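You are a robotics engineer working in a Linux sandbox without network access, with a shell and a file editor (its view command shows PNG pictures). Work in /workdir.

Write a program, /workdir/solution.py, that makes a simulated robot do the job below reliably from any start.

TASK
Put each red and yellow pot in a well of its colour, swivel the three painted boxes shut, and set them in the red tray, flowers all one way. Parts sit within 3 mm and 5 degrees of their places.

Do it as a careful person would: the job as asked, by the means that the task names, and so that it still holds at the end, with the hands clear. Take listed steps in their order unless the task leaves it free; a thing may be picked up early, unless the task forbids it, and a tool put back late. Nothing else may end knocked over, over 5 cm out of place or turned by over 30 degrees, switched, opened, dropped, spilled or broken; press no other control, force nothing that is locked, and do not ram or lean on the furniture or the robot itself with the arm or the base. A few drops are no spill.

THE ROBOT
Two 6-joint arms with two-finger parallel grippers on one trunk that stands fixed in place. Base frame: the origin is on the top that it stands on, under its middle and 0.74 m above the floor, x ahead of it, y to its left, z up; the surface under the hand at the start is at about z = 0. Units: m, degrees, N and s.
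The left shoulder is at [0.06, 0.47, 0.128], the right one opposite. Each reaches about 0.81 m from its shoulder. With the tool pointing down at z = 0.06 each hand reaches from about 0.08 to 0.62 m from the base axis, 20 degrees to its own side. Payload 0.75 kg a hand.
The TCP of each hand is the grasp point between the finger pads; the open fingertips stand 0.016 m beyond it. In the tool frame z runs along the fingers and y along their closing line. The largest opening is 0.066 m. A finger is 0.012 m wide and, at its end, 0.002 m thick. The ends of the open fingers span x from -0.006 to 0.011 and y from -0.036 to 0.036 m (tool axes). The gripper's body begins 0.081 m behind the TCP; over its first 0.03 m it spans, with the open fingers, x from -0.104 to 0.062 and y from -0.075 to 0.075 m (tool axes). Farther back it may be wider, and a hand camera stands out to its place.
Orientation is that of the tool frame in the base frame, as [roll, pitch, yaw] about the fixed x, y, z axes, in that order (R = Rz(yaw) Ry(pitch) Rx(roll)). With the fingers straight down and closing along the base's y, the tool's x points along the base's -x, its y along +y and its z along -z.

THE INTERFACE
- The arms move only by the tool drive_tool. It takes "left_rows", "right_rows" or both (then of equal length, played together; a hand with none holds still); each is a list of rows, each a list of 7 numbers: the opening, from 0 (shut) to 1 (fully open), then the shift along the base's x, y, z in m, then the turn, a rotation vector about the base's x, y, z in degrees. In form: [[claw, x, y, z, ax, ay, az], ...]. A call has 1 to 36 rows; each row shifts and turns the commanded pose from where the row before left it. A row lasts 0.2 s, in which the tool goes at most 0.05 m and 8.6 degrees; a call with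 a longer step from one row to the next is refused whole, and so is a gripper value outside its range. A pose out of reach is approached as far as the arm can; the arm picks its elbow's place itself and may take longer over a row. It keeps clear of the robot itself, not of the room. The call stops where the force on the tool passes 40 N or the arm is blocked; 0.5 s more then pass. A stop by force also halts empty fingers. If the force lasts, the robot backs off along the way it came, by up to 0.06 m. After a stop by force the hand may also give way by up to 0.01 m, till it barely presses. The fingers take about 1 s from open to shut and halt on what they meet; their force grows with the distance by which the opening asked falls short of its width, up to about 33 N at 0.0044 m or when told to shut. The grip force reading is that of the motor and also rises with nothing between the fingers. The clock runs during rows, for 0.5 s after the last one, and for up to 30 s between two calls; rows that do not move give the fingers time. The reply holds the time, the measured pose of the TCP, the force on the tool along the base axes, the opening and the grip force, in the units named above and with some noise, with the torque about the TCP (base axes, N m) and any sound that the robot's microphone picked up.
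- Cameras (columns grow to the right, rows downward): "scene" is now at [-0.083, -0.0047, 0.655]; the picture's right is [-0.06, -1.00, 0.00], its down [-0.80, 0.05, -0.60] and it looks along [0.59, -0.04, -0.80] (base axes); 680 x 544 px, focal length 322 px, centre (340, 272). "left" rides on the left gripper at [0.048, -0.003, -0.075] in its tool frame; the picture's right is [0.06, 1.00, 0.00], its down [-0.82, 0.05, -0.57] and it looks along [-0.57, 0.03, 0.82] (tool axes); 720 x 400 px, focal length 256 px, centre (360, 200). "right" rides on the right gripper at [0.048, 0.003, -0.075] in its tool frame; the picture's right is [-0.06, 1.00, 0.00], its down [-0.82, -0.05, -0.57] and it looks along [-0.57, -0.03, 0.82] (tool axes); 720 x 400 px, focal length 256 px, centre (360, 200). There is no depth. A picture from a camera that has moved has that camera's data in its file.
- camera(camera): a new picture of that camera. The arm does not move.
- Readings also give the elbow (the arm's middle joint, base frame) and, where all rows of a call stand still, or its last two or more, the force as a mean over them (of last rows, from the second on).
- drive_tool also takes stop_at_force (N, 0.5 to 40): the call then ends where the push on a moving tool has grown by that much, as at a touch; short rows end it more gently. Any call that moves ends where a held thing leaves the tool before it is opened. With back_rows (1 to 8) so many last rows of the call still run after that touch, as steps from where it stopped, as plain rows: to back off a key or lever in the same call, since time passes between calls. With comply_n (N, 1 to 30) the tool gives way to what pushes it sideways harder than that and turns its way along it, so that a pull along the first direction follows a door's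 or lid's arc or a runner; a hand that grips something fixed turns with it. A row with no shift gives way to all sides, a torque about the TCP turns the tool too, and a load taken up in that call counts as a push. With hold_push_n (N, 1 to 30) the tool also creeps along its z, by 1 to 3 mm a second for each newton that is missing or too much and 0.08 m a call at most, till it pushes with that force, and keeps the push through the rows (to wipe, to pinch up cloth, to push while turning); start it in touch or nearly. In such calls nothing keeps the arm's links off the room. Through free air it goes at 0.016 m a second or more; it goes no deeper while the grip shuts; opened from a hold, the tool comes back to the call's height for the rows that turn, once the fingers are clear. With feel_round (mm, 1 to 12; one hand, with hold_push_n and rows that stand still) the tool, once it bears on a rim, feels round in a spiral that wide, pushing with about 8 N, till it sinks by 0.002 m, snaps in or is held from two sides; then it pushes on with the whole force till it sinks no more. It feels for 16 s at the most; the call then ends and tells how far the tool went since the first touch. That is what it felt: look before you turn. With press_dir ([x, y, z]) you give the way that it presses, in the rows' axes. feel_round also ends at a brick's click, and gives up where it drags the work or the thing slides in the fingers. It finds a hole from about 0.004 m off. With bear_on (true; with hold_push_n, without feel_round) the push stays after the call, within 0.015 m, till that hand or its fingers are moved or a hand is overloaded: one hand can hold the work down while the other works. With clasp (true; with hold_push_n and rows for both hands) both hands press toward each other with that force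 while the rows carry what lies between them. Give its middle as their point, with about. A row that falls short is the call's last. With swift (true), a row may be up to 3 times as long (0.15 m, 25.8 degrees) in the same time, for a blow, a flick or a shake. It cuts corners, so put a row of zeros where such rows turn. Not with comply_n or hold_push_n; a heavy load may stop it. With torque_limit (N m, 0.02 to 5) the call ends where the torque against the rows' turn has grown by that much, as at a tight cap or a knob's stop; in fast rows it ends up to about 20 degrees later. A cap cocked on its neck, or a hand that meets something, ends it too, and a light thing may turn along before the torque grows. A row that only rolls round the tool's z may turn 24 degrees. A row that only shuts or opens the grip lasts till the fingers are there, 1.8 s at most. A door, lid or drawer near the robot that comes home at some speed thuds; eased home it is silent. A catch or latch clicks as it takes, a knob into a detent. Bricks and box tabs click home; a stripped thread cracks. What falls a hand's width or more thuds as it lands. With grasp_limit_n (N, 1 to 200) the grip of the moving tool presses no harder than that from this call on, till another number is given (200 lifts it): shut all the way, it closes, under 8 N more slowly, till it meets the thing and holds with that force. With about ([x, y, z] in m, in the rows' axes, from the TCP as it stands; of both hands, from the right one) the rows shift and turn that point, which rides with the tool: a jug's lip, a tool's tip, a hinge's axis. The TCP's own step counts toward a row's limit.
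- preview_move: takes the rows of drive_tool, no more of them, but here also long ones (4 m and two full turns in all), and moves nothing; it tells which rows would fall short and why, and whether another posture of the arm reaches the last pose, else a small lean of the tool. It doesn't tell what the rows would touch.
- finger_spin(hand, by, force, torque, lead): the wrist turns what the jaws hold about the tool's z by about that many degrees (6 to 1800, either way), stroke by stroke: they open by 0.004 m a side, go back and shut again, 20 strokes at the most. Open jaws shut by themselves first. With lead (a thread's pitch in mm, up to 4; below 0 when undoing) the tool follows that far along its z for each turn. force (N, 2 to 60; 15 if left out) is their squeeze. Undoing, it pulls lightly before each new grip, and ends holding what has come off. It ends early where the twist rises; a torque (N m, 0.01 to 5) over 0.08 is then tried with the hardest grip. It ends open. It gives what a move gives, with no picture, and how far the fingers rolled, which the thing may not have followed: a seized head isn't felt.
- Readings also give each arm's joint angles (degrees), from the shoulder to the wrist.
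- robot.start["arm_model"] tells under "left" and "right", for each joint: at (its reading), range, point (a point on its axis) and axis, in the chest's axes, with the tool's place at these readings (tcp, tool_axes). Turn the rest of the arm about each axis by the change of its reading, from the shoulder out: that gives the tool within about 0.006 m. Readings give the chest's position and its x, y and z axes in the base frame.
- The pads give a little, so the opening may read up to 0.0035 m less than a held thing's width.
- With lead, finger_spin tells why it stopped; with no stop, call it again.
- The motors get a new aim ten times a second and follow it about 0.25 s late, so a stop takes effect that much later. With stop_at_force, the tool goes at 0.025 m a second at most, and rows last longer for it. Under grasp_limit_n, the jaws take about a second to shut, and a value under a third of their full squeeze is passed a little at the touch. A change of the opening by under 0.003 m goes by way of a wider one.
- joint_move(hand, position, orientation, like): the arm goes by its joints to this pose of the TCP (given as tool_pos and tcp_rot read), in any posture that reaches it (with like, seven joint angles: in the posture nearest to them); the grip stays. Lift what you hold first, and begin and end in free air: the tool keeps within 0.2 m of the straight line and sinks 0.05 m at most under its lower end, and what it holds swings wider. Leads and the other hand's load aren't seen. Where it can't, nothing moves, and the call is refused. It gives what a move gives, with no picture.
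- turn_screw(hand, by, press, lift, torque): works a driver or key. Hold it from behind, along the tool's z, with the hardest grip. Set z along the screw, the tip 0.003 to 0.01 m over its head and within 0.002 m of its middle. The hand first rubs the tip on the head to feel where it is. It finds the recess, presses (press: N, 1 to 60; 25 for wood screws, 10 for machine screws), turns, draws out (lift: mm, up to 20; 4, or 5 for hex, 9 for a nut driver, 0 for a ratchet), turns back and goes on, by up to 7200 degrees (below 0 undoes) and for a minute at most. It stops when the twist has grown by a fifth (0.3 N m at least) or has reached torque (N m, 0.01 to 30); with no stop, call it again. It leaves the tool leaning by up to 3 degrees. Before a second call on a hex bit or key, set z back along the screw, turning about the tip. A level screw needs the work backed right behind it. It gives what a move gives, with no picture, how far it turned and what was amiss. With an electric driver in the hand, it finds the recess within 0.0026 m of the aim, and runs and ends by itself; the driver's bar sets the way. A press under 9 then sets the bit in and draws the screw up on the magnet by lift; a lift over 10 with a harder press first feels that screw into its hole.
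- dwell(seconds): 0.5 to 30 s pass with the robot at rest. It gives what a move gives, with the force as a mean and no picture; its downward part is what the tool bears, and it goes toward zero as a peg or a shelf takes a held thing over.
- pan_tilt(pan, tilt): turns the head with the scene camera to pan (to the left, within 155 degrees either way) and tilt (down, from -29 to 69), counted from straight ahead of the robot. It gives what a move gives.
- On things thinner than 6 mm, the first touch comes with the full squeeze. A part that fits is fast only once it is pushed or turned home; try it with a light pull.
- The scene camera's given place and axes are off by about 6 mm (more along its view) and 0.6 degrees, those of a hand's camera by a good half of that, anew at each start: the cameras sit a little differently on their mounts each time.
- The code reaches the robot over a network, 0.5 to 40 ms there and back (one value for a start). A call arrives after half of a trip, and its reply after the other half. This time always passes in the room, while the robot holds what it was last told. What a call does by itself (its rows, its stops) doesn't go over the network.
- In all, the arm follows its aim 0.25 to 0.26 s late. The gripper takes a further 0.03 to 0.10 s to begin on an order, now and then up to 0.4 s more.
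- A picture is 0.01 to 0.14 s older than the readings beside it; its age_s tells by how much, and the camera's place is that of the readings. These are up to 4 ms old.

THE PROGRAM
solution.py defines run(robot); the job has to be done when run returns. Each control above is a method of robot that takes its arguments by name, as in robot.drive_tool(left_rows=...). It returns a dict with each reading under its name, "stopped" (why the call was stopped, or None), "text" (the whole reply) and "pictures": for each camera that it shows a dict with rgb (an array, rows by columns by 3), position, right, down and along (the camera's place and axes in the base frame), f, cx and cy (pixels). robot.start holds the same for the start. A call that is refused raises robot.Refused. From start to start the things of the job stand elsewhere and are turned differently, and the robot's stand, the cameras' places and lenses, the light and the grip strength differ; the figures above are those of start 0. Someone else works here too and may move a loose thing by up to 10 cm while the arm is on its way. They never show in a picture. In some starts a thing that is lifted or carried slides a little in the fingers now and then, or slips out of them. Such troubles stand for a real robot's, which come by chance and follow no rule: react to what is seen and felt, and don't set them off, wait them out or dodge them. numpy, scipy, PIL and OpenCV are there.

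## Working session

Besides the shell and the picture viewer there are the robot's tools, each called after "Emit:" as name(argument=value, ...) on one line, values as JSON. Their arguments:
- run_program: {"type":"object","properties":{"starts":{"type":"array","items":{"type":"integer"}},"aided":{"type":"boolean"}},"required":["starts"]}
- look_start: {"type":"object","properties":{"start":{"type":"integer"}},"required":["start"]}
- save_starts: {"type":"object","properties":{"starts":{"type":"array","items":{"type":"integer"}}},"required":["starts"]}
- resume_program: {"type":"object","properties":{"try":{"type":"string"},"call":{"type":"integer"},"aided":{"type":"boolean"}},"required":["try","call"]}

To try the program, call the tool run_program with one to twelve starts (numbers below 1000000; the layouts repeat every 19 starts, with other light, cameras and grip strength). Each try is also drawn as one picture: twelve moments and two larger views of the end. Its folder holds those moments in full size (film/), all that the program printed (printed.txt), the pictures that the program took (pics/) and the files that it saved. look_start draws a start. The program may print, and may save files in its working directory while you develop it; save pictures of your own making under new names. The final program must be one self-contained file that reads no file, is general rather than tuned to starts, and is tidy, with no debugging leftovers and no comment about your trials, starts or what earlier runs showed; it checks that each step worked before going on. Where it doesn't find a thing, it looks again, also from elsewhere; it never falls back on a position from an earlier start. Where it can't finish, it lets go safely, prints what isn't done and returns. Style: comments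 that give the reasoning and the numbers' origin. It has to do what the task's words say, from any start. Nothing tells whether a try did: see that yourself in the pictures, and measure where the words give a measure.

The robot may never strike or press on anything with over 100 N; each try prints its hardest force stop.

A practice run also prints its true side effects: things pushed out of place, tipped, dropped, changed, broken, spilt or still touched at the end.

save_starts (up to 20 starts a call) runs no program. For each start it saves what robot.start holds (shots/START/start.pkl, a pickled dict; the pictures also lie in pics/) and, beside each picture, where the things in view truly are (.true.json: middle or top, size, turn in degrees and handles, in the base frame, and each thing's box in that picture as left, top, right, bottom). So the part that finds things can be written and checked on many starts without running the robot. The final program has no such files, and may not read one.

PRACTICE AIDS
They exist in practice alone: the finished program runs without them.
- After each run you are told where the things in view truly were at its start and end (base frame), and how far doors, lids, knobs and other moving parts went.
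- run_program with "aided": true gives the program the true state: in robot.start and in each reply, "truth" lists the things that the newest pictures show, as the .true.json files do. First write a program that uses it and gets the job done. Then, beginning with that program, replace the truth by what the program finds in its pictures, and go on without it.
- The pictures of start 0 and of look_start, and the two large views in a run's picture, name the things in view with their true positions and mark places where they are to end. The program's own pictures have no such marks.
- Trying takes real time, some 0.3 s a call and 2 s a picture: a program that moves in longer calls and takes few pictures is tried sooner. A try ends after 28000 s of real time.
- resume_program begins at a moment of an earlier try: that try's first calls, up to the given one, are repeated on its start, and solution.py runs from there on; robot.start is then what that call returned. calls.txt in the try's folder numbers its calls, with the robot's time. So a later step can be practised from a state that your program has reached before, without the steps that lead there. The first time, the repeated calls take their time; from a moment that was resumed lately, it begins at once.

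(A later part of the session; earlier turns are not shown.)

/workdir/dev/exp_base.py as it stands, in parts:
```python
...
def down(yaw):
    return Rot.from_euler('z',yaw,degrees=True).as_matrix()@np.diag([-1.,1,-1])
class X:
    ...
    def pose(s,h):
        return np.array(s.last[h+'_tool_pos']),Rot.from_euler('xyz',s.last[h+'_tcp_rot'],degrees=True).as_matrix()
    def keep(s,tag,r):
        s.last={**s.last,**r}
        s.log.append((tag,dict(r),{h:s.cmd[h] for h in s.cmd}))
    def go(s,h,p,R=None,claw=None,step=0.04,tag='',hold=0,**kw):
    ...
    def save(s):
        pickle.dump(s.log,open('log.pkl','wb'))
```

```bash
cd /workdir/runs/002_start0; ls . pics film; cut -c1-260 printed.txt | grep -v '^truth' | head -90; cat calls.txt | cut -c1-200 | head -8
```

```text
.:
calls.txt
film
film.png
log.pkl
pics
printed.txt
solution.py

film:
00_0s.png
01_6s.png
02_6s.png
03_11s.png
04_11s.png
05_17s.png
06_17s.png
07_23s.png
08_23s.png
09_23s.png
10_23s.png
11_23s.png

pics:
000_left.json
000_left.png
000_right.json
000_right.png
000_scene.json
000_scene.png
021_scene.json
021_scene.png
/workdir/runs/002_start0 True
a left t 1.4 err [-1.1 -2.3  2.6] [ 0.3  0.1 -0.3] F [1.9, -2.5, 0.7] op 0.0661 0.1 None [] 1.1s
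t: 1.4
left_tool_pos: [0.2689, 0.1777, 0.1526]
left_tcp_rot: [179.7, -0.1, 179.7]
left_wrist_force: [1.9, -2.5, 0.7]
left_moment: [0.05, -0.02, 0.06]
left_opening: 0.0661
left_finger_force: 0.1
left_joint angles: [54.5, 1.9, 0.0, 102.3, 0.0, 76.2, 54.1]
left_elbow: [0.1003, 0.4147, 0.4241]
right_tool_pos: [0.2936, -0.1962, 0.2922]
right_tcp_rot: [-179.2, -0.8, -179.6]
right_wrist_force: [-1.3, -1.0, -1.1]
right_moment: [0.04, -0.04, -0.03]
right_opening: 0.066
right_finger_force: 0.0
right_joint angles: [49.4, 2.3, 0.0, 74.9, 0.2, 104.0, 49.0]
right_elbow: [0.1061, -0.4153, 0.4246]
left joints allow a turn about the tool's z of: [230.0, -120.0]
chest position: [0.0001, -0.0, 0.128]
chest axes: [[1.0, 0.0, 0.0], [0.0, 1.0, 0.0], [0.0, 0.0, 1.0]]
head pan, tilt: [-3.5, 53.4]
dict_keys(['stopped', 'text', 't', 'left_tool_pos', 'left_tcp_rot', 'left_wrist_force', 'left_moment', 'left_opening', 'left_finger_force', 'left_joint angles', 'left_elbow', 'right_tool_pos', 'right_tcp_rot', 'right_wrist_force', 'right_moment', 'right_openin
b left t 2.3 err [-2.2 -0.8  9.3] [-0.6 -0.5 -0.3] F [0.4, -0.3, 1.0] op 0.0661 0.0 None [] 0.6s
b2 left t 3.0 err [-2.1 -0.9  8.9] [-0.6 -0.6 -0.3] F [-0.9, 0.1, 2.2] op 0.0661 0.0 None [] 0.4s
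c left t 4.6 err [0.8 2.5 9. ] [-1.   0.5  1. ] F [0.5, -0.8, 0.4] op 0.0661 0.0 None [] 1.0s
c2 left t 6.1 err [-0.2  2.6  7. ] [-1.   0.3  0.4] F [-0.1, 0.0, 0.9] op 0.0 24.7 None [] 0.9s
c3 left t 7.2 err [-0.3  2.6  6.9] [-1.   0.4  0.4] F [0.2, 0.3, 1.1] op 0.033 0.0 None [] 1.4s
d left t 10.2 err [-0.9  4.8  5.6] [ 0.6 -0.5 -0.2] F [-1.6, 2.8, 0.2] op 0.066 0.0 None [] 1.6s
e left t 11.1 err [-0.9 -0.2  1.7] [ 0.8 -0.3  0. ] F [2.6, -2.4, -0.7] op 0.066 0.1 None [] 0.5s
f left t 13.1 err [-0.4 -0.5  5.2] [-0.6 -0.   0.2] F [0.3, -1.7, 0.3] op 0.066 0.1 None [] 1.6s
g right t 14.6 err [-2.8 -6.9 -0.2] [-1.1 -0.1  0.3] F [-2.5, -3.2, -1.0] op 0.066 0.0 None [] 1.0s
h right t 15.5 err [-0.8 -3.   4.6] [-0.1 -0.8  0.2] F [0.5, -0.6, 0.5] op 0.066 0.0 None [] 0.6s
i right t 17.2 err [ 1.3 -2.   1.9] [-0.2 -0.1 -0.8] F [1.8, 2.0, -0.1] op 0.066 0.1 None [] 1.0s
j right t 18.0 err [ 0.1 -3.3  7.2] [ 0.5 -0.5 -0.6] F [1.2, -0.2, 0.4] op 0.066 0.1 None [] 1.1s
k right t 19.3 err [-0.7 -2.7 -3. ] [-0.7  0.2 -0.3] F [1.1, -0.2, -2.0] op 0.066 0.0 None [] 0.9s
l right t 22.2 err [ 0.1 -2.3 -1.3] [-0.2  1.2 -0.9] F [-1.6, -3.7, -2.8] op 0.066 0.0 None [] 1.9s
t: 23.3
left_tool_pos: [0.2487, 0.3501, 0.2053]
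left_tcp_rot: [-179.4, -0.1, -179.9]
left_wrist_force: [1.3, -1.2, 0.5]
left_mean force: [0.99, -0.92, 0.05]
left_moment: [0.01, -0.04, 0.02]
left_opening: 0.066
left_finger_force: 0.1
left_joint angles: [31.9, -25.7, 0.0, 119.3, 0.6, 86.2, 31.9]
left_elbow: [-0.0018, 0.5114, 0.4225]
right_tool_pos: [0.1999, -0.1021, 0.2994]
right_tcp_rot: [178.7, -0.3, -90.6]
right_wrist_force: [-1.6, -3.4, -3.0]
right_mean force: [-1.31, -3.66, -2.89]
right_moment: [0.07, -0.01, -0.02]
right_opening: 0.066
right_finger_force: 0.0
right_joint angles: [68.6, 9.6, 0.0, 64.0, 1.2, 107.2, -20.5]
right_elbow: [0.1006, -0.3679, 0.4144]
chest position: [0.0001, -0.0, 0.128]
chest axes: [[1.0, 0.0, 0.0], [0.0, 1.0, 0.0], [0.0, 0.0, 1.0]]
head pan, tilt: [-3.5, 53.4] 0.5631668567657471
taken 1.2960102558135986
{'stopped': None, 'text': 'left hand would fall short: row 1 (row 1: the arm is stretched; short by 0.132 m and 0.0 degrees; no clear posture reaches the last pose from here)', 'left hand would fall short': 'row 1 (row 1: the arm is stretched; short by 0.132 m
1 1.4 s drive_tool
2 2.3 s drive_tool
3 3.0 s drive_tool
4 4.6 s drive_tool
5 6.1 s drive_tool
6 7.2 s drive_tool
7 10.2 s drive_tool
8 11.1 s drive_tool
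```

```bash
cd /workdir/dev; cat >> exp_base.py <<'E'
    def pic(s,c,tag):
        r=s.r.camera(camera=c); s.keep('pic_'+tag,r)
        cv2.imwrite(tag+'.png',r['pictures'][c]['rgb'][...,::-1]); return r
    def fine(s,h,p,R=None,claw=None,tag='',n=2):
        if R is None:R=s.cmd[h][1]
        s.go(h,p,R,claw,tag=tag)
        for i in range(n):
            q,Q=s.pose(h); e=np.array(p)-q
            if np.linalg.norm(e)<0.001:break
            s.go(h,s.cmd[h][0]+e,None,tag=tag+'+')
            q,Q=s.pose(h); print('    true err',np.round((q-p)*1000,1))
E
cat exp_base.py > ../solution.py; cat >> ../solution.py <<'E'
def run(robot):
    x=X(robot)
    L,Rr='left','right'
    x.go(L,[0.27,0.18,0.15],down(0),tag='a'); x.pic(L,'a')
    x.go(L,[0.28,0.18,0.10],down(0),tag='b'); x.pic(L,'b')
    x.fine(L,[0.275,0.16,0.06],down(-39),tag='c'); x.pic(L,'c')
    x.go(L,x.cmd[L][0],claw=0,tag='c2'); x.pic(L,'c2')
    x.go(L,x.cmd[L][0],claw=0.5,tag='c3'); x.pic(L,'c3'); x.pic('scene','c3s')
    x.fine(L,[0.275,0.16,0.06],down(51),claw=1,tag='d'); x.pic(L,'d')
    x.fine(L,[0.33,0.22,0.07],down(0),claw=1,tag='e'); x.pic(L,'e')
    x.fine(L,[0.28,0.19,0.07],down(120),claw=1,tag='e2'); x.pic(L,'e2')
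    x.fine(L,[0.28,0.19,0.07],down(-100),claw=1,tag='e3'); x.pic(L,'e3')
    x.go(L,[0.25,0.35,0.2],down(0),claw=1,tag='f'); x.pic(L,'f')
    x.go(Rr,[0.34,-0.085,0.15],down(-29),tag='g'); x.pic(Rr,'g')
    x.go(Rr,[0.33,-0.085,0.06],down(-29),tag='h'); x.pic(Rr,'h')
    x.go(Rr,[0.33,-0.085,0.06],down(61),tag='h2'); x.pic(Rr,'h2')
    x.go(Rr,[0.2,-0.25,0.08],down(0),tag='i'); x.pic(Rr,'i')
    x.fine(Rr,[0.2,-0.25,0.045],down(0),tag='j'); x.pic(Rr,'j')
    x.fine(Rr,[0.19,-0.25,0.025],down(0),tag='j2'); x.pic(Rr,'j2')
    x.go(Rr,[0.2,-0.25,0.2],down(0),tag='k'); x.pic(Rr,'k')
    x.go(Rr,[0.2,-0.1,0.3],down(90),tag='l'); x.pic('scene','ls')
    x.save()
E
```

```text
(no output)
```

Emit:
run_program(starts=[0], aided=true)

```text
start 0: the program ran to its end; ended at 41 s after 50 calls; force stops 0; side effects: none; picture: runs/003_start0/film.png
truly, at the start (base frame, m): red gift tray middle [0.321, -0.085, 0.008], turned -119.0 degrees; painted pine box middle [0.268, 0.161, 0.013], turned -129.0 degrees; yellow pot middle [0.116, 0.043, 0.009], turned 46.0 degrees; red pot middle [0.509, -0.279, 0.009], turned -60.0 degrees; painted pine box middle [0.476, 0.279, 0.013], turned -54.0 degrees; yellow pot middle [0.136, -0.166, 0.009], turned 91.0 degrees; red pot middle [0.478, -0.083, 0.009], turned 12.0 degrees; painted pine box middle [0.424, -0.309, 0.013], turned -97.0 degrees; yellow pot middle [0.199, -0.25, 0.009], turned 160.0 degrees; red pot middle [0.342, -0.298, 0.009], turned -63.0 degrees; painted swivel lid middle [0.326, 0.228, 0.03], turned to 130.0 degrees (shut 0.0, open 135.0); painted swivel lid middle [0.436, -0.222, 0.03], turned to 130.0 degrees (shut 0.0, open 135.0); gift set leaflet middle [0.621, -0.007,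 0.133], turned -89.0 degrees; painted swivel lid middle [0.426, 0.352, 0.03], turned to 130.0 degrees (shut 0.0, open 135.0); brass top nut middle [0.298, -0.43, 0.023], turned -90.0 degrees; green bead middle [0.293, -0.505, 0.028], turned -90.0 degrees
truly, at the end (base frame, m): red gift tray middle [0.321, -0.085, 0.008], turned -119.0 degrees; painted pine box middle [0.324, 0.181, 0.013], turned -104.0 degrees; yellow pot middle [0.116, 0.043, 0.009], turned 46.0 degrees; red pot middle [0.509, -0.279, 0.009], turned -60.0 degrees; painted pine box middle [0.476, 0.279, 0.013], turned -54.0 degrees; yellow pot middle [0.136, -0.166, 0.009], turned 91.0 degrees; red pot middle [0.478, -0.083, 0.009], turned 12.0 degrees; painted pine box middle [0.424, -0.309, 0.013], turned -97.0 degrees; yellow pot middle [0.199, -0.25, 0.009], turned 160.0 degrees; red pot middle [0.342, -0.298, 0.009], turned -63.0 degrees; painted swivel lid middle [0.348, 0.266, 0.03], turned to 130.0 degrees (shut 0.0, open 135.0); painted swivel lid middle [0.426, 0.352, 0.03], turned to 130.0 degrees (shut 0.0, open 135.0); painted swivel lid middle [0.436, -0.222, 0.03], turned to 130.0 degrees (shut 0.0, open 135.0); gift set leaflet middle [0.621, -0.007, 0.133], turned -89.0 degrees; brass top nut middle [0.298, -0.43, 0.023], turned -90.0 degrees
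truly, parts that move: painted swivel lid turns from 0 (shut) to 135 (open) degrees: 130 at the start, 130 to 130 on the way, 130 at the end; painted swivel lid turns from 0 (shut) to 135 (open) degrees: 130 at the start, 130 to 130 on the way, 130 at the end; painted swivel lid turns from 0 (shut) to 135 (open) degrees: 130 at the start, 130 to 130 on the way, 130 at the end; painted swivel lid turns from 0 (shut) to 135 (open) degrees: 130 at the start, 130 to 130 on the way, 130 at the end
12.8 err [-1.3  3.6  7.6] [ 0.4 -0.9 -0.1] F [-1.2, 0.9, 1.7] op 0.0658 0.0 None [] 0.5s
    true err [ 1.2 -1.9  4.9]
e left t 14.8 err [-4.1  0.6  1. ] [-0.2  0.4  0.1] F [1.7, -2.5, -0.5] op 0.0658 0.1 None [] 2.5s
e+ left t 15.5 err [-7.3  2.4  1.9] [-0.3  0.4 -0.1] F [-1.6, 1.3, -1.2] op 0.0658 0.1 None [] 0.6s
    true err [-3.2  1.8  0.9]
e+ left t 16.2 err [-6.3  2.   4.7] [-0.5  0.1 -0.1] F [-3.3, 1.2, 0.6] op 0.0658 0.0 None [] 0.5s
    true err [ 1.  -0.4  2.8]
e2 left t 19.8 err [0.8 3.2 1.8] [ 2.4  0.3 -0.3] F [2.7, -1.9, -0.5] op 0.0658 0.1 None [] 2.1s
e2+ left t 20.6 err [-0.4  4.9  3.6] [ 2.4  0.3 -0.2] F [1.0, -0.1, -0.2] op 0.0658 0.0 None [] 1.1s
    true err [-1.2  1.7  1.8]
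e2+ left t 21.3 err [-1.1  5.9  5.5] [ 2.1  0.2 -0.2] F [-1.2, 2.0, 0.7] op 0.0658 0.1 None [] 0.5s
    true err [-0.7  1.   1.9]
e3 left t 22.1 err [-0.9 -0.3  1.7] [   0.6    2.4 -138.3] F [-1.4, 2.8, 0.0] op 0.0658 0.0 None [] 0.6s
e3+ left t 22.8 err [-1.7 -0.7  3.1] [   0.6    2.4 -138.3] F [-1.7, 2.2, 1.2] op 0.0658 0.0 None [] 0.5s
    true err [-0.8 -0.4  1.4]
e3+ left t 23.6 err [-2.1 -2.   2.9] [   0.6    2.2 -138.3] F [-0.1, 0.7, 0.4] op 0.0658 0.0 None [] 0.5s
    true err [-0.4 -1.3 -0.2]
f left t 24.4 err [  29.2 -160.5 -130.6] [  1.4  -1.9 122.1] F [-0.1, -0.6, -0.9] op 0.0658 0.0 None [] 0.6s
g right t 26.0 err [-1.1 -7.1 -0.9] [-0.9  0.   0.1] F [-2.2, -3.8, -0.5] op 0.066 0.1 None [] 0.9s
h right t 27.2 err [-0.2 -3.   3.8] [-0.1 -0.5  0. ] F [-0.4, -0.8, 0.9] op 0.066 0.0 None [] 0.8s
h2 right t 30.2 err [-4.3 -2.4 -0.6] [ 0.3  1.  -0.4] F [-1.0, -1.4, 0.1] op 0.066 0.1 None [] 1.8s
i right t 32.4 err [ 1.5 -0.3  2.6] [ 0.2 -0.3  0.1] F [1.7, 2.0, 0.2] op 0.066 0.1 None [] 1.6s
j right t 33.2 err [ 0.4 -0.5  7.4] [ 0.7 -0.6  0. ] F [0.9, -0.5, 1.6] op 0.066 0.0 None [] 0.5s
j+ right t 33.9 err [ 0.6 -1.   6.2] [ 0.7 -0.6  0. ] F [0.1, 0.3, 0.6] op 0.066 0.1 None [] 0.4s
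    true err [ 0.2 -0.5 -1.2]
j+ right t 34.7 err [ 0.5 -1.8  4.6] [ 0.6 -0.5  0. ] F [0.9, 1.1, 1.1] op 0.066 0.1 None [] 0.4s
    true err [-0.1 -0.8 -1.6]
j2 right t 35.5 err [ 1.  -1.4  5.6] [ 0.7 -0.5  0. ] F [-0.9, -0.1, 0.6] op 0.066 0.0 None [] 0.5s
j2+ right t 36.2 err [ 0.6 -0.8  6.2] [ 0.8 -0.5  0. ] F [0.4, 0.9, 0.9] op 0.066 0.1 None [] 0.4s
    true err [-0.4  0.6  0.6]
k right t 37.8 err [-1.5 -2.8 -3.4] [-0.5  0.1  0. ] F [-0.1, -0.8, -1.9] op 0.066 0.0 None [] 0.9s
l right t 40.8 err [ 1.3 -2.1 -1.2] [-0.2  1.1 -0.9] F [-1.8, -4.9, -3.2] op 0.066 0.1 None [] 1.8s
```

```bash
cd /workdir/runs/003_start0; head -14 printed.txt | cut -c1-200; python3 -c "
import cv2,numpy as np,pickle
def g(ns): return np.vstack([np.hstack([cv2.imread(n+'.png') for n in ns[i:i+2]]) for i in range(0,len(ns),2)])
cv2.imwrite('/workdir/v/a.png',g(['a','b','c','c2','c3','d','e','e2']))
cv2.imwrite('/workdir/v/b.png',g(['g','h','h2','i','j','j2']))
for t,r,c in pickle.load(open('log.pkl','rb')):
    if t in('e2','e3','f'): print(r['text'][:900])
"
```

```text
a left t 1.4 err [-0.9 -2.5  2.4] [ 0.3  0.2 -0.4] F [1.9, -2.5, 0.6] op 0.0661 0.1 None [] 0.9s
b left t 2.4 err [-2.2 -1.  10. ] [-0.7 -0.5 -0. ] F [-0.2, -0.8, 1.4] op 0.0661 0.1 None [] 0.7s
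c left t 3.9 err [0.6 2.4 8.3] [-1.   0.3  0.8] F [0.8, -0.4, 0.5] op 0.0661 0.0 None [] 1.1s
c+ left t 4.7 err [1.8 2.7 8.2] [-1.   0.5  0.4] F [0.1, 1.0, 0.5] op 0.0661 0.1 None [] 0.5s
    true err [ 1.2  0.3 -0.1]
c+ left t 5.4 err [2.  3.1 6.9] [-1.   0.5  0.3] F [0.4, 0.6, 0.6] op 0.0661 0.1 None [] 0.5s
    true err [ 0.2  0.4 -1.3]
c2 left t 7.0 err [0.8 2.3 6.5] [-1.   0.5  0.3] F [0.3, -0.6, 1.4] op 0.0 24.5 None [] 1.0s
c3 left t 8.2 err [0.7 2.4 6.4] [-1.   0.5  0.3] F [-0.7, 0.3, 0.6] op 0.033 0.0 None [] 0.8s
d left t 11.3 err [-2.5  5.8 -1.9] [ 1.6 -0.1 -0.2] F [0.7, 0.8, -1.6] op 0.0658 0.1 None [] 1.7s
d+ left t 12.0 err [-2.5  5.5  2.7] [ 0.9 -0.6 -0.1] F [-1.8, 1.9, -0.7] op 0.0658 0.1 None [] 0.6s
    true err [ 0.  -0.3  4.6]
d+ left t 12.8 err [-1.3  3.6  7.6] [ 0.4 -0.9 -0.1] F [-1.2, 0.9, 1.7] op 0.0658 0.0 None [] 0.5s
    true err [ 1.2 -1.9  4.9]
t: 19.8
left_tool_pos: [0.2808, 0.1932, 0.0718]
left_tcp_rot: [-179.1, 2.2, -60.3]
left_wrist_force: [2.7, -1.9, -0.5]
left_moment: [-0.03, -0.02, -0.06]
left_opening: 0.0658
left_finger_force: 0.1
left_joint angles: [52.1, 7.7, 0.0, 111.5, -1.3, 62.9, 172.4]
left_elbow: [0.123, 0.3921, 0.4143]
right_tool_pos: [0.2938, -0.1964, 0.2918]
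right_tcp_rot: [-179.2, -0.9, -179.6]
right_wrist_force: [-0.5, 0.3, -0.2]
right_moment: [-0.04, -0.01, -0.03]
right_opening: 0.066
right_finger_force: 0.0
right_joint angles: [49.4, 2.3, 0.0, 75.0, 0.2, 103.9, 49.0]
right_elbow: [0.1057, -0.4157, 0.4248]
left joints allow a turn about the tool's z of: [340.0, 0.0]
chest position: [0.0001, -0.0, 0.128]
chest axes: [[1.0, 0.0, 0.0], [0.0, 1.0, 0.0], [0.0, 0.0, 1.0]]
head pan, tilt: [-3.5, 53.4]
t: 22.1
left_tool_pos: [0.2791, 0.1897, 0.0717]
left_tcp_rot: [-179.2, 1.7, -58.3]
left_wrist_force: [-1.4, 2.8, 0.0]
left_moment: [-0.04, -0.02, -0.03]
left_opening: 0.0658
left_finger_force: 0.0
left_joint angles: [52.5, 7.7, 0.0, 111.5, -1.1, 62.4, 174.6]
left_elbow: [0.1216, 0.3927, 0.4193]
left hand out of reach, approached as far as the arm can: row 1 (row 1: joint 6 at its end (1 is at the shoulder); short by 0.001 m and 6.0 degrees)
right_tool_pos: [0.2938, -0.1964, 0.2918]
right_tcp_rot: [-179.2, -0.9, -179.6]
right_wrist_force: [-0.9, 0.0, 0.5]
right_moment: [0.0, 0.03, -0.02]
right_opening: 0.066
right_finger_force: 0.2
right_joint angles: [49.4, 2.3, 0.0, 75.0, 0.2, 103.9, 49.0]
right_elbow: [0.1057, -0.4157, 0.4248]
left joints allow a turn about the tool's z of: [350.0, 0.0]
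chest position: [0.0001, -0.0, 0.128]
chest axes: [[1.0, 0.0, 0.0], [0.0, 1.0, 0.0], [0.0, 0.0, 1.0]
t: 24.4
left_tool_pos: [0.2792, 0.1895, 0.0694]
left_tcp_rot: [-179.2, 1.8, -57.9]
left_wrist_force: [-0.1, -0.6, -0.9]
left_moment: [-0.04, -0.03, -0.01]
left_opening: 0.0658
left_finger_force: 0.0
left_joint angles: [52.5, 8.0, 0.0, 111.4, -1.0, 62.2, 175.0]
left_elbow: [0.1225, 0.3892, 0.417]
left hand out of reach, approached as far as the arm can: row 1 (row 1: joint 6 at its end (1 is at the shoulder); short by 0.014 m and 7.0 degrees)
right_tool_pos: [0.2938, -0.1965, 0.2917]
right_tcp_rot: [-179.2, -0.9, -179.6]
right_wrist_force: [-0.5, 1.4, 1.0]
right_moment: [-0.02, -0.01, -0.02]
right_opening: 0.066
right_finger_force: 0.2
right_joint angles: [49.4, 2.3, 0.0, 75.0, 0.2, 103.9, 49.0]
right_elbow: [0.1057, -0.4157, 0.4248]
left joints allow a turn about the tool's z of: [350.0, 0.0]
chest position: [0.0001, -0.0, 0.128]
chest axes: [[1.0, 0.0, 0.0], [0.0, 1.0, 0.0], [0.0, 0.0, 
```

View /workdir/v/a.png

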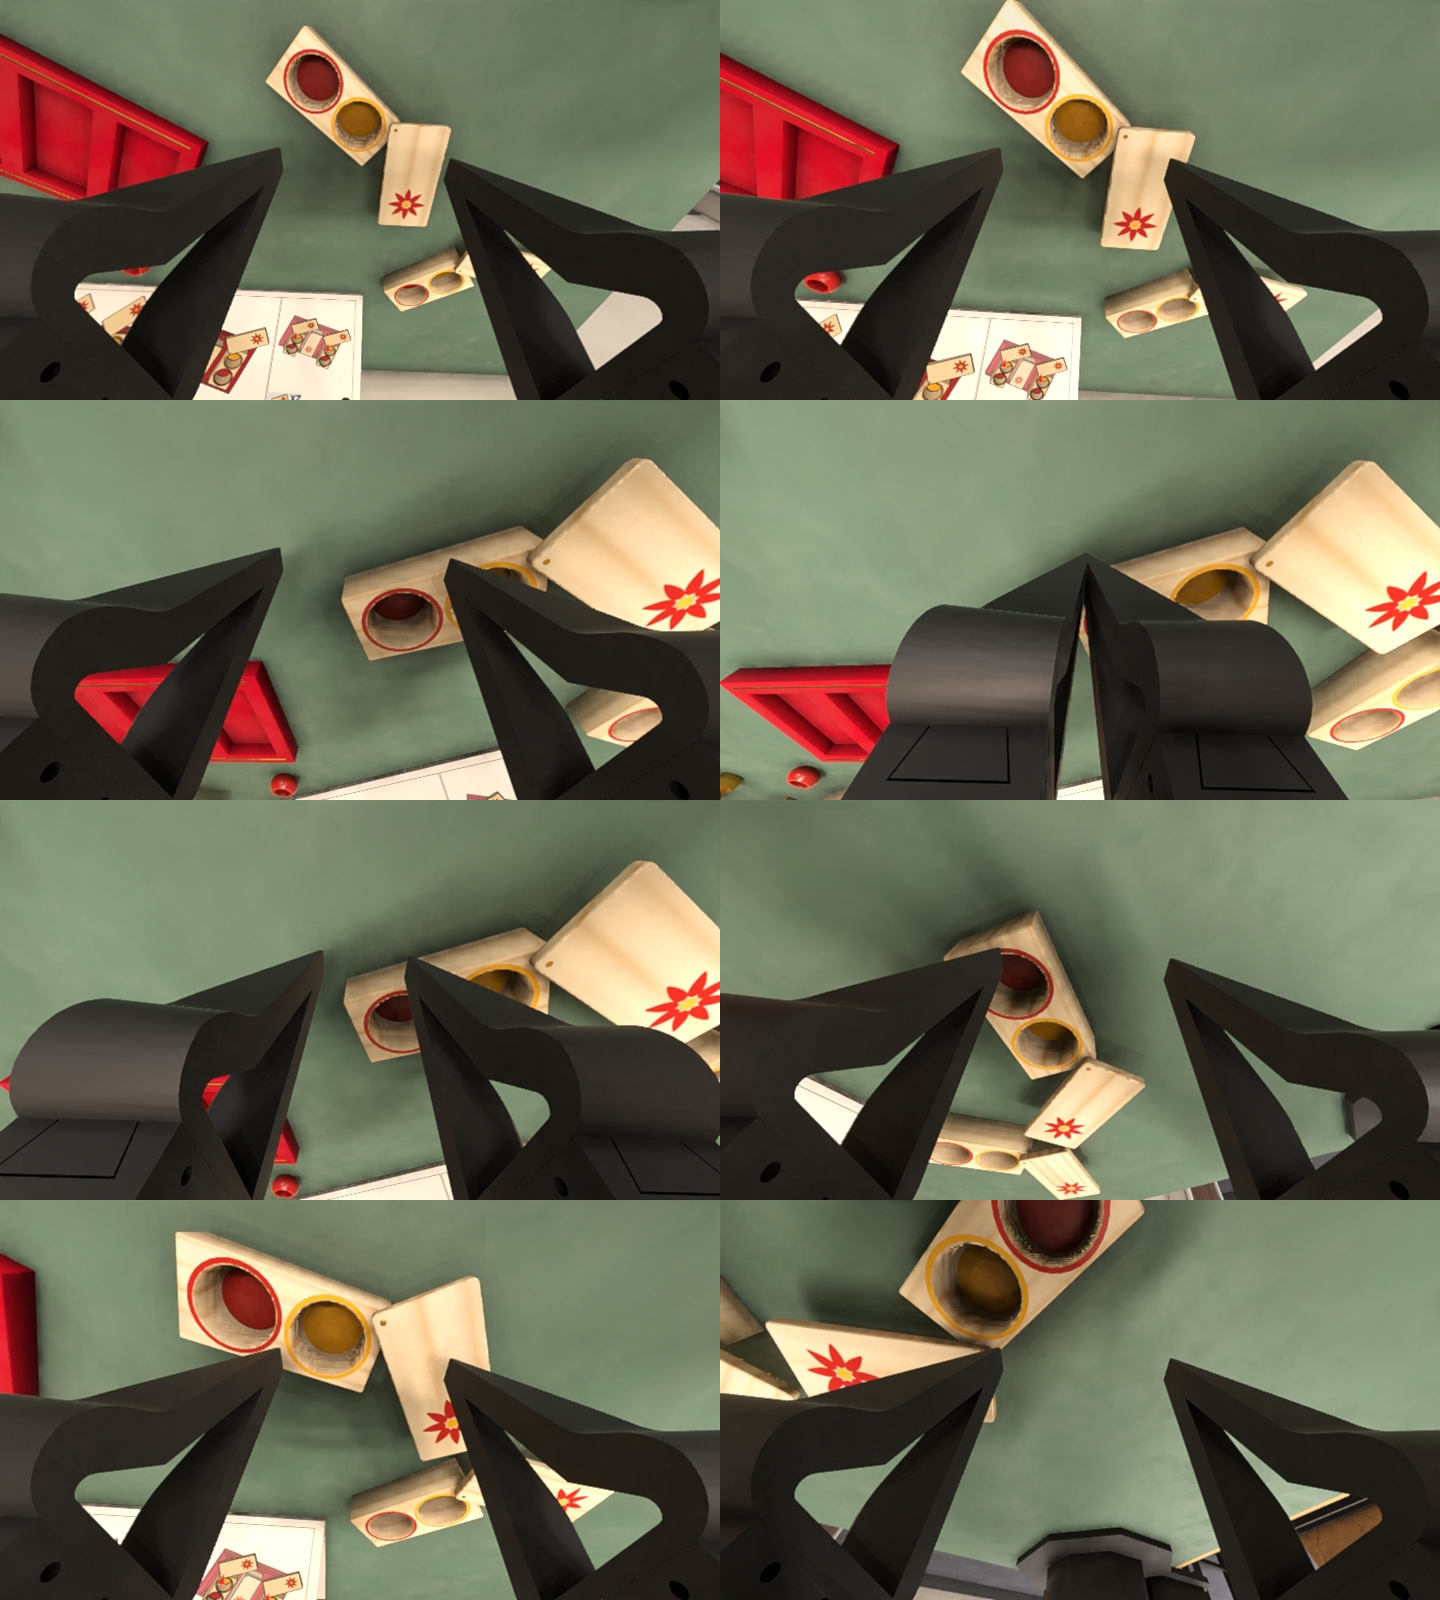

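View /workdir/v/b.png

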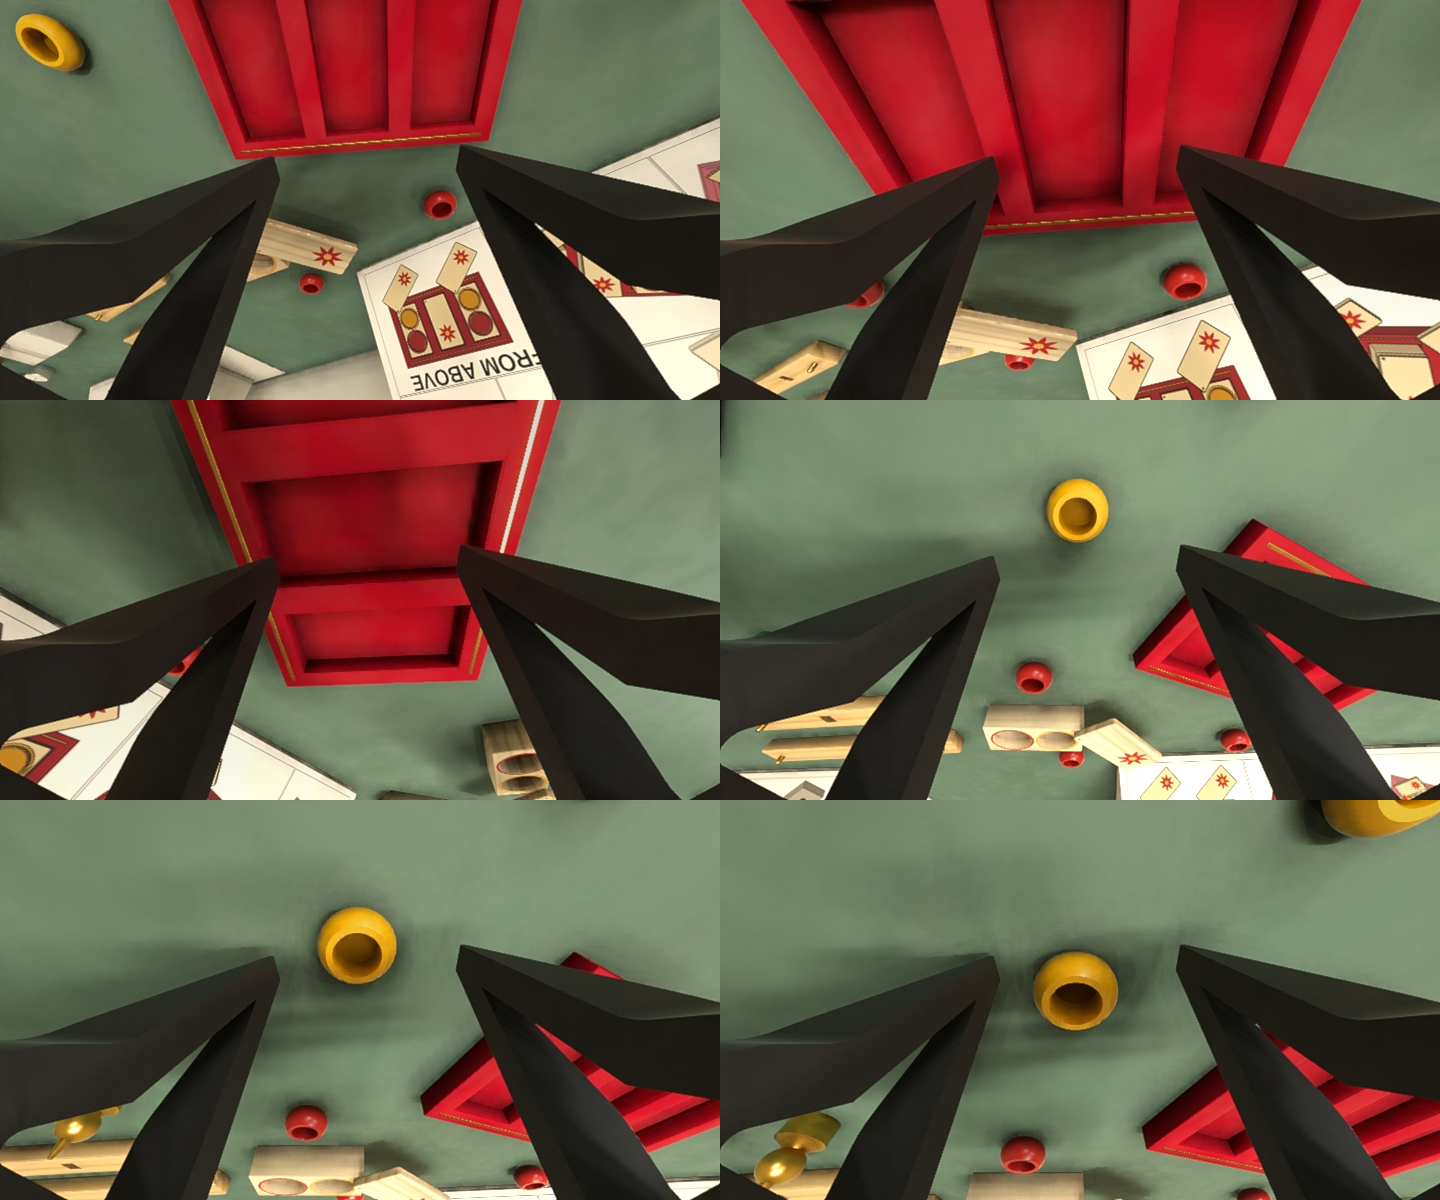

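```bash
cd /workdir/dev; cat >> exp_base.py <<'E'
    def near(s,name,p):
        T=[t for t in s.last['truth'] if name in t['name']]
        return min(T,key=lambda t:np.linalg.norm(np.array(t['centre'][:2])-p[:2]))
def rz(a): return Rot.from_euler('z',a,degrees=True).as_matrix()
E
cat exp_base.py > ../solution.py; cat >> ../solution.py <<'E'
def run(robot):
    x=X(robot)
    L,Rr='left','right'
    x.go(L,[0.27,0.18,0.15],down(0),tag='a'); x.pic(L,'a')
    x.go(L,[0.28,0.18,0.10],down(0),tag='b')
    x.go(L,[0.275,0.16,0.08],down(0),claw=0,tag='c'); x.pic('scene','c')
    b=x.near('pine box',np.array([.3,.17])); l=x.near('lid',np.array([.34,.25]))
    piv=np.array(l['pivot']); piv[2]=0
    def P(th,off=0.008): return piv+rz(b['yaw']+th)@np.array([0.075,0.0435+off,0])
    x.go(L,P(138)+[0,0,0.08],down(0),tag='d')
    x.fine(L,P(138)+[0,0,0.036],tag='e'); x.pic(L,'e')
    dz=x.cmd[L][0][2]
    for th in range(125,-15,-10):
        x.go(L,P(th)+[0,0,dz],tag='th%d'%th,step=0.006)
        if th%20==5 or th<10:
            x.pic('scene','s%d'%th)
            print('   ',x.near('pine box',np.array([.3,.17])),x.near('lid',np.array(P(th)))['now'])
    x.go(L,P(5)+[0,0,0.1],claw=1,tag='up'); x.pic(L,'up')
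    x.save()
E
```

```text
(no output)
```

Emit:
run_program(starts=[0], aided=true)

```text
start 0: the program ran to its end; ended at 24 s after 33 calls; force stops 0; side effects: none; picture: runs/004_start0/film.png
truly, at the start (base frame, m): red gift tray middle [0.321, -0.085, 0.008], turned -119.0 degrees; painted pine box middle [0.268, 0.161, 0.013], turned -129.0 degrees; yellow pot middle [0.116, 0.043, 0.009], turned 46.0 degrees; red pot middle [0.509, -0.279, 0.009], turned -60.0 degrees; painted pine box middle [0.476, 0.279, 0.013], turned -54.0 degrees; yellow pot middle [0.136, -0.166, 0.009], turned 91.0 degrees; red pot middle [0.478, -0.083, 0.009], turned 12.0 degrees; painted pine box middle [0.424, -0.309, 0.013], turned -97.0 degrees; yellow pot middle [0.199, -0.25, 0.009], turned 160.0 degrees; red pot middle [0.342, -0.298, 0.009], turned -63.0 degrees; painted swivel lid middle [0.326, 0.228, 0.03], turned to 130.0 degrees (shut 0.0, open 135.0); painted swivel lid middle [0.436, -0.222, 0.03], turned to 130.0 degrees (shut 0.0, open 135.0); gift set leaflet middle [0.621, -0.007, 0.133], turned -89.0 degrees; painted swivel lid middle [0.426, 0.352, 0.03], turned to 130.0 degrees (shut 0.0, open 135.0); brass top nut middle [0.298, -0.43, 0.023], turned -90.0 degrees; green bead middle [0.293, -0.505, 0.028], turned -90.0 degrees
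truly, at the end (base frame, m): red gift tray middle [0.321, -0.085, 0.008], turned -119.0 degrees; painted pine box middle [0.249, 0.17, 0.013], turned -143.0 degrees; yellow pot middle [0.116, 0.043, 0.009], turned 46.0 degrees; red pot middle [0.509, -0.279, 0.009], turned -60.0 degrees; painted pine box middle [0.476, 0.279, 0.013], turned -54.0 degrees; yellow pot middle [0.136, -0.166, 0.009], turned 91.0 degrees; red pot middle [0.478, -0.083, 0.009], turned 12.0 degrees; painted pine box middle [0.424, -0.309, 0.013], turned -97.0 degrees; yellow pot middle [0.199, -0.25, 0.009], turned 160.0 degrees; red pot middle [0.342, -0.298, 0.009], turned -63.0 degrees; painted swivel lid middle [0.249, 0.17, 0.03], turned to 0.0 degrees (shut 0.0, open 135.0); painted swivel lid middle [0.426, 0.352, 0.03], turned to 130.0 degrees (shut 0.0, open 135.0); painted swivel lid middle [0.436, -0.222, 0.03], turned to 130.0 degrees (shut 0.0, open 135.0); gift set leaflet middle [0.621, -0.007, 0.133], turned -89.0 degrees; brass top nut middle [0.298, -0.43, 0.023], turned -90.0 degrees; green bead middle [0.293, -0.505, 0.028], turned -90.0 degrees
truly, parts that move: painted swivel lid turns from 0 (shut) to 135 (open) degrees: 130 at the start, 130 to 130 on the way, 130 at the end; painted swivel lid turns from 0 (shut) to 135 (open) degrees: 130 at the start, 130 to 130 on the way, 130 at the end; painted swivel lid turns from 0 (shut) to 135 (open) degrees: 130 at the start, 130 to 130 on the way, 130 at the end; painted swivel lid turns from 0 (shut) to 135 (open) degrees: 124.7 at the start, 124.7 to 124.7 on the way, 124.7 at the end; painted swivel lid turns from 0 (shut) to 135 (open) degrees: 118 at the start, 118 to 118 on the way, 118 at the end; painted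 swivel lid turns from 0 (shut) to 135 (open) degrees: 106.5 at the start, 106.5 to 106.5 on the way, 106.5 at the end; painted swivel lid turns from 0 (shut) to 135 (open) degrees: 96 at the start, 85.7 to 96 on the way, 85.7 at the end; painted swivel lid turns from 0 (shut) to 135 (open) degrees: 76.1 at the start, 66.3 to 76.1 on the way, 66.3 at the end
r [-2.5  6.   4.8] [-0.3  0.  -0.2] F [-2.3, 2.3, -0.4] op 0.0002 24.6 None [] 0.9s
th105 left t 10.4 err [-2.7  6.3  4.7] [-0.3  0.  -0.1] F [-1.8, 2.5, -0.2] op 0.0002 24.1 None [] 1.0s
    {'name': 'painted pine box', 'centre': [0.261, 0.161, 0.013], 'size': [0.099, 0.048, 0.026], 'yaw': -137.0, 'tilt': 0, 'foot_top_z': [0.0, 0.026]} 118.0
th95 left t 11.6 err [-2.6  5.3  4.7] [-0.3  0.  -0.1] F [-2.8, 2.1, 0.3] op 0.0002 24.5 None [] 0.9s
th85 left t 12.7 err [-3.   5.2  4.8] [-0.3  0.  -0.2] F [-3.2, 2.6, 1.4] op 0.0002 24.4 None [] 1.1s
    {'name': 'painted pine box', 'centre': [0.258, 0.161, 0.013], 'size': [0.099, 0.048, 0.026], 'yaw': -139.0, 'tilt': 0, 'foot_top_z': [0.0, 0.026]} 96.0
th75 left t 13.9 err [-2.9  5.4  4. ] [-0.3  0.  -0.2] F [-2.9, 2.8, 0.7] op 0.0002 23.9 None [] 1.0s
th65 left t 15.0 err [-2.3  5.4  3.7] [-0.2  0.  -0.2] F [-2.2, 2.8, 0.9] op 0.0002 24.3 None [] 1.0s
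    {'name': 'painted pine box', 'centre': [0.257, 0.161, 0.013], 'size': [0.099, 0.048, 0.026], 'yaw': -141.0, 'tilt': 0, 'foot_top_z': [0.0, 0.026]} 76.1
th55 left t 16.2 err [-1.8  5.5  3.8] [-0.1  0.  -0.2] F [-1.7, 2.3, -0.3] op 0.0002 24.5 None [] 1.1s
th45 left t 17.4 err [-1.5  5.8  3. ] [-0.1  0.  -0.2] F [-1.7, 2.7, 0.4] op 0.0002 24.5 None [] 1.0s
    {'name': 'painted pine box', 'centre': [0.255, 0.161, 0.013], 'size': [0.099, 0.048, 0.026], 'yaw': -141.0, 'tilt': 0, 'foot_top_z': [0.0, 0.026]} 55.9
th35 left t 18.6 err [-0.6  4.6  3.1] [-0.  -0.1 -0.2] F [0.1, 0.6, 0.9] op 0.0002 24.3 None [] 1.2s
th25 left t 19.7 err [0.4 2.6 1.4] [-0.  -0.1 -0.2] F [1.9, -2.8, -0.6] op 0.0002 24.6 None [] 1.0s
    {'name': 'painted pine box', 'centre': [0.255, 0.161, 0.013], 'size': [0.099, 0.048, 0.026], 'yaw': -142.0, 'tilt': 0, 'foot_top_z': [0.0, 0.026]} 32.6
th15 left t 20.9 err [ 0.6  3.4 -2.4] [ 0.3  0.1 -0.1] F [3.1, -3.7, -0.5] op 0.0002 24.4 None [] 1.1s
th5 left t 22.0 err [ 0.2  4.2 -1.4] [ 0.3  0.1 -0.1] F [2.9, -3.5, -1.2] op 0.0002 24.3 None [] 1.1s
    {'name': 'painted pine box', 'centre': [0.253, 0.162, 0.013], 'size': [0.099, 0.048, 0.026], 'yaw': -142.0, 'tilt': 0, 'foot_top_z': [0.0, 0.026]} 8.2
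th-5 left t 23.2 err [ 0.5  3.4 -0.5] [0.2 0.  0. ] F [1.8, -3.5, -0.3] op 0.0002 24.4 None [] 1.1s
    {'name': 'painted pine box', 'centre': [0.251, 0.163, 0.013], 'size': [0.099, 0.048, 0.026], 'yaw': -143.0, 'tilt': 0, 'foot_top_z': [0.0, 0.026]} -0.0
up left t 24.2 err [-4.8  2.2 -5.2] [ 0.6  0.5 -0.2] F [-0.4, -0.3, -0.9] op 0.0633 2.4 None [] 0.8s
```

```bash
cd /workdir; cat > dev/col.py <<'E'
import pickle,json,cv2,numpy as np
def proj(p,P):
    d=np.array(P)-p['position']; z=d@p['along']; return np.stack([p['cx']+p['f']*(d@p['right'])/z,p['cy']+p['f']*(d@p['down'])/z],-1)
tiles=[]
for i in range(19):
    S=pickle.load(open(f'shots/{i}/start.pkl','rb'))
    s=f'{i}'
    for c in ['scene','left','right']:
        im=S['pictures'][c]['rgb'].astype(float)
        b=cv2.GaussianBlur(im,(0,0),1)
        m=(b[...,1]>b[...,0]*1.03)&(b[...,1]>b[...,2]*1.03)&(b[...,1]>40)
        med=np.median(b[m],0); u=np.log((b[m]+8)/(b[m][:,1:2]+8))
        nz=np.std((im-b)[cv2.erode(m.astype('u1'),np.ones((7,7)))>0][:,1])
        s+=f" | {c[0]} f{S['pictures'][c]['f']:.0f} {med.round().astype(int)} u{np.percentile(u[:,0],[2,50,98]).round(2)} v{np.median(u[:,2]):.2f} n{nz:.1f}"
        if c!='scene' and i<8: tiles.append(cv2.resize(S['pictures'][c]['rgb'][125:205,240:490,::-1],None,fx=3,fy=3,interpolation=cv2.INTER_CUBIC))
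    if i<10: print(s)
cv2.imwrite('v/a.png',np.vstack([np.hstack(tiles[2*k:2*k+2]) for k in range(6)]))
E
python3 dev/col.py
```

```text
0 | s f322 [ 88 102  81] u[-0.16 -0.14 -0.07] v-0.22 n0.9 | l f256 [83 94 74] u[-0.14 -0.11 -0.05] v-0.22 n0.7 | r f256 [80 95 72] u[-0.19 -0.15 -0.07] v-0.24 n0.8
1 | s f266 [79 94 77] u[-0.19 -0.16 -0.07] v-0.19 n0.8 | l f256 [ 83 100  82] u[-0.2  -0.18 -0.11] v-0.18 n0.7 | r f256 [ 93 113  93] u[-0.21 -0.17 -0.08] v-0.18 n0.7
2 | s f327 [79 93 73] u[-0.18 -0.15 -0.07] v-0.22 n0.9 | l f256 [85 95 73] u[-0.13 -0.1  -0.06] v-0.25 n0.7 | r f256 [ 86 103  81] u[-0.19 -0.16 -0.08] v-0.21 n0.7
3 | s f318 [105 122  93] u[-0.16 -0.13 -0.06] v-0.24 n0.8 | l f256 [ 86 104  80] u[-0.2  -0.17 -0.1 ] v-0.24 n0.7 | r f256 [124 132  98] u[-0.1  -0.06 -0.03] v-0.28 n0.9
4 | s f330 [ 98 114  86] u[-0.16 -0.13 -0.06] v-0.26 n1.0 | l f256 [ 85 102  83] u[-0.2  -0.17 -0.08] v-0.19 n0.8 | r f256 [114 132 102] u[-0.18 -0.14 -0.06] v-0.24 n0.9
5 | s f295 [ 84 105  87] u[-0.22 -0.19 -0.07] v-0.17 n0.9 | l f256 [102 123 102] u[-0.21 -0.18 -0.08] v-0.18 n0.8 | r f256 [120 143 119] u[-0.2  -0.16 -0.05] v-0.17 n0.9
6 | s f281 [85 98 76] u[-0.16 -0.13 -0.06] v-0.24 n1.0 | l f256 [66 79 64] u[-0.2  -0.17 -0.1 ] v-0.19 n0.7 | r f256 [ 95 112  87] u[-0.18 -0.15 -0.08] v-0.22 n0.7
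7 | s f257 [ 91 105  81] u[-0.16 -0.13 -0.06] v-0.24 n1.2 | l f256 [ 95 107  79] u[-0.14 -0.11 -0.05] v-0.27 n0.8 | r f256 [ 99 109  81] u[-0.46 -0.08 -0.04] v-0.27 n0.9
8 | s f302 [121 133 103] u[-0.12 -0.09 -0.05] v-0.24 n0.8 | l f256 [ 97 115  94] u[-0.18 -0.16 -0.07] v-0.19 n0.7 | r f256 [ 99 115  92] u[-0.17 -0.14 -0.07] v-0.21 n0.7
9 | s f268 [ 93 109  84] u[-0.17 -0.14 -0.06] v-0.24 n0.8 | l f256 [85 99 77] u[-0.17 -0.14 -0.08] v-0.23 n0.7 | r f256 [108 124  98] u[-0.16 -0.12 -0.06] v-0.22 n1.3
```

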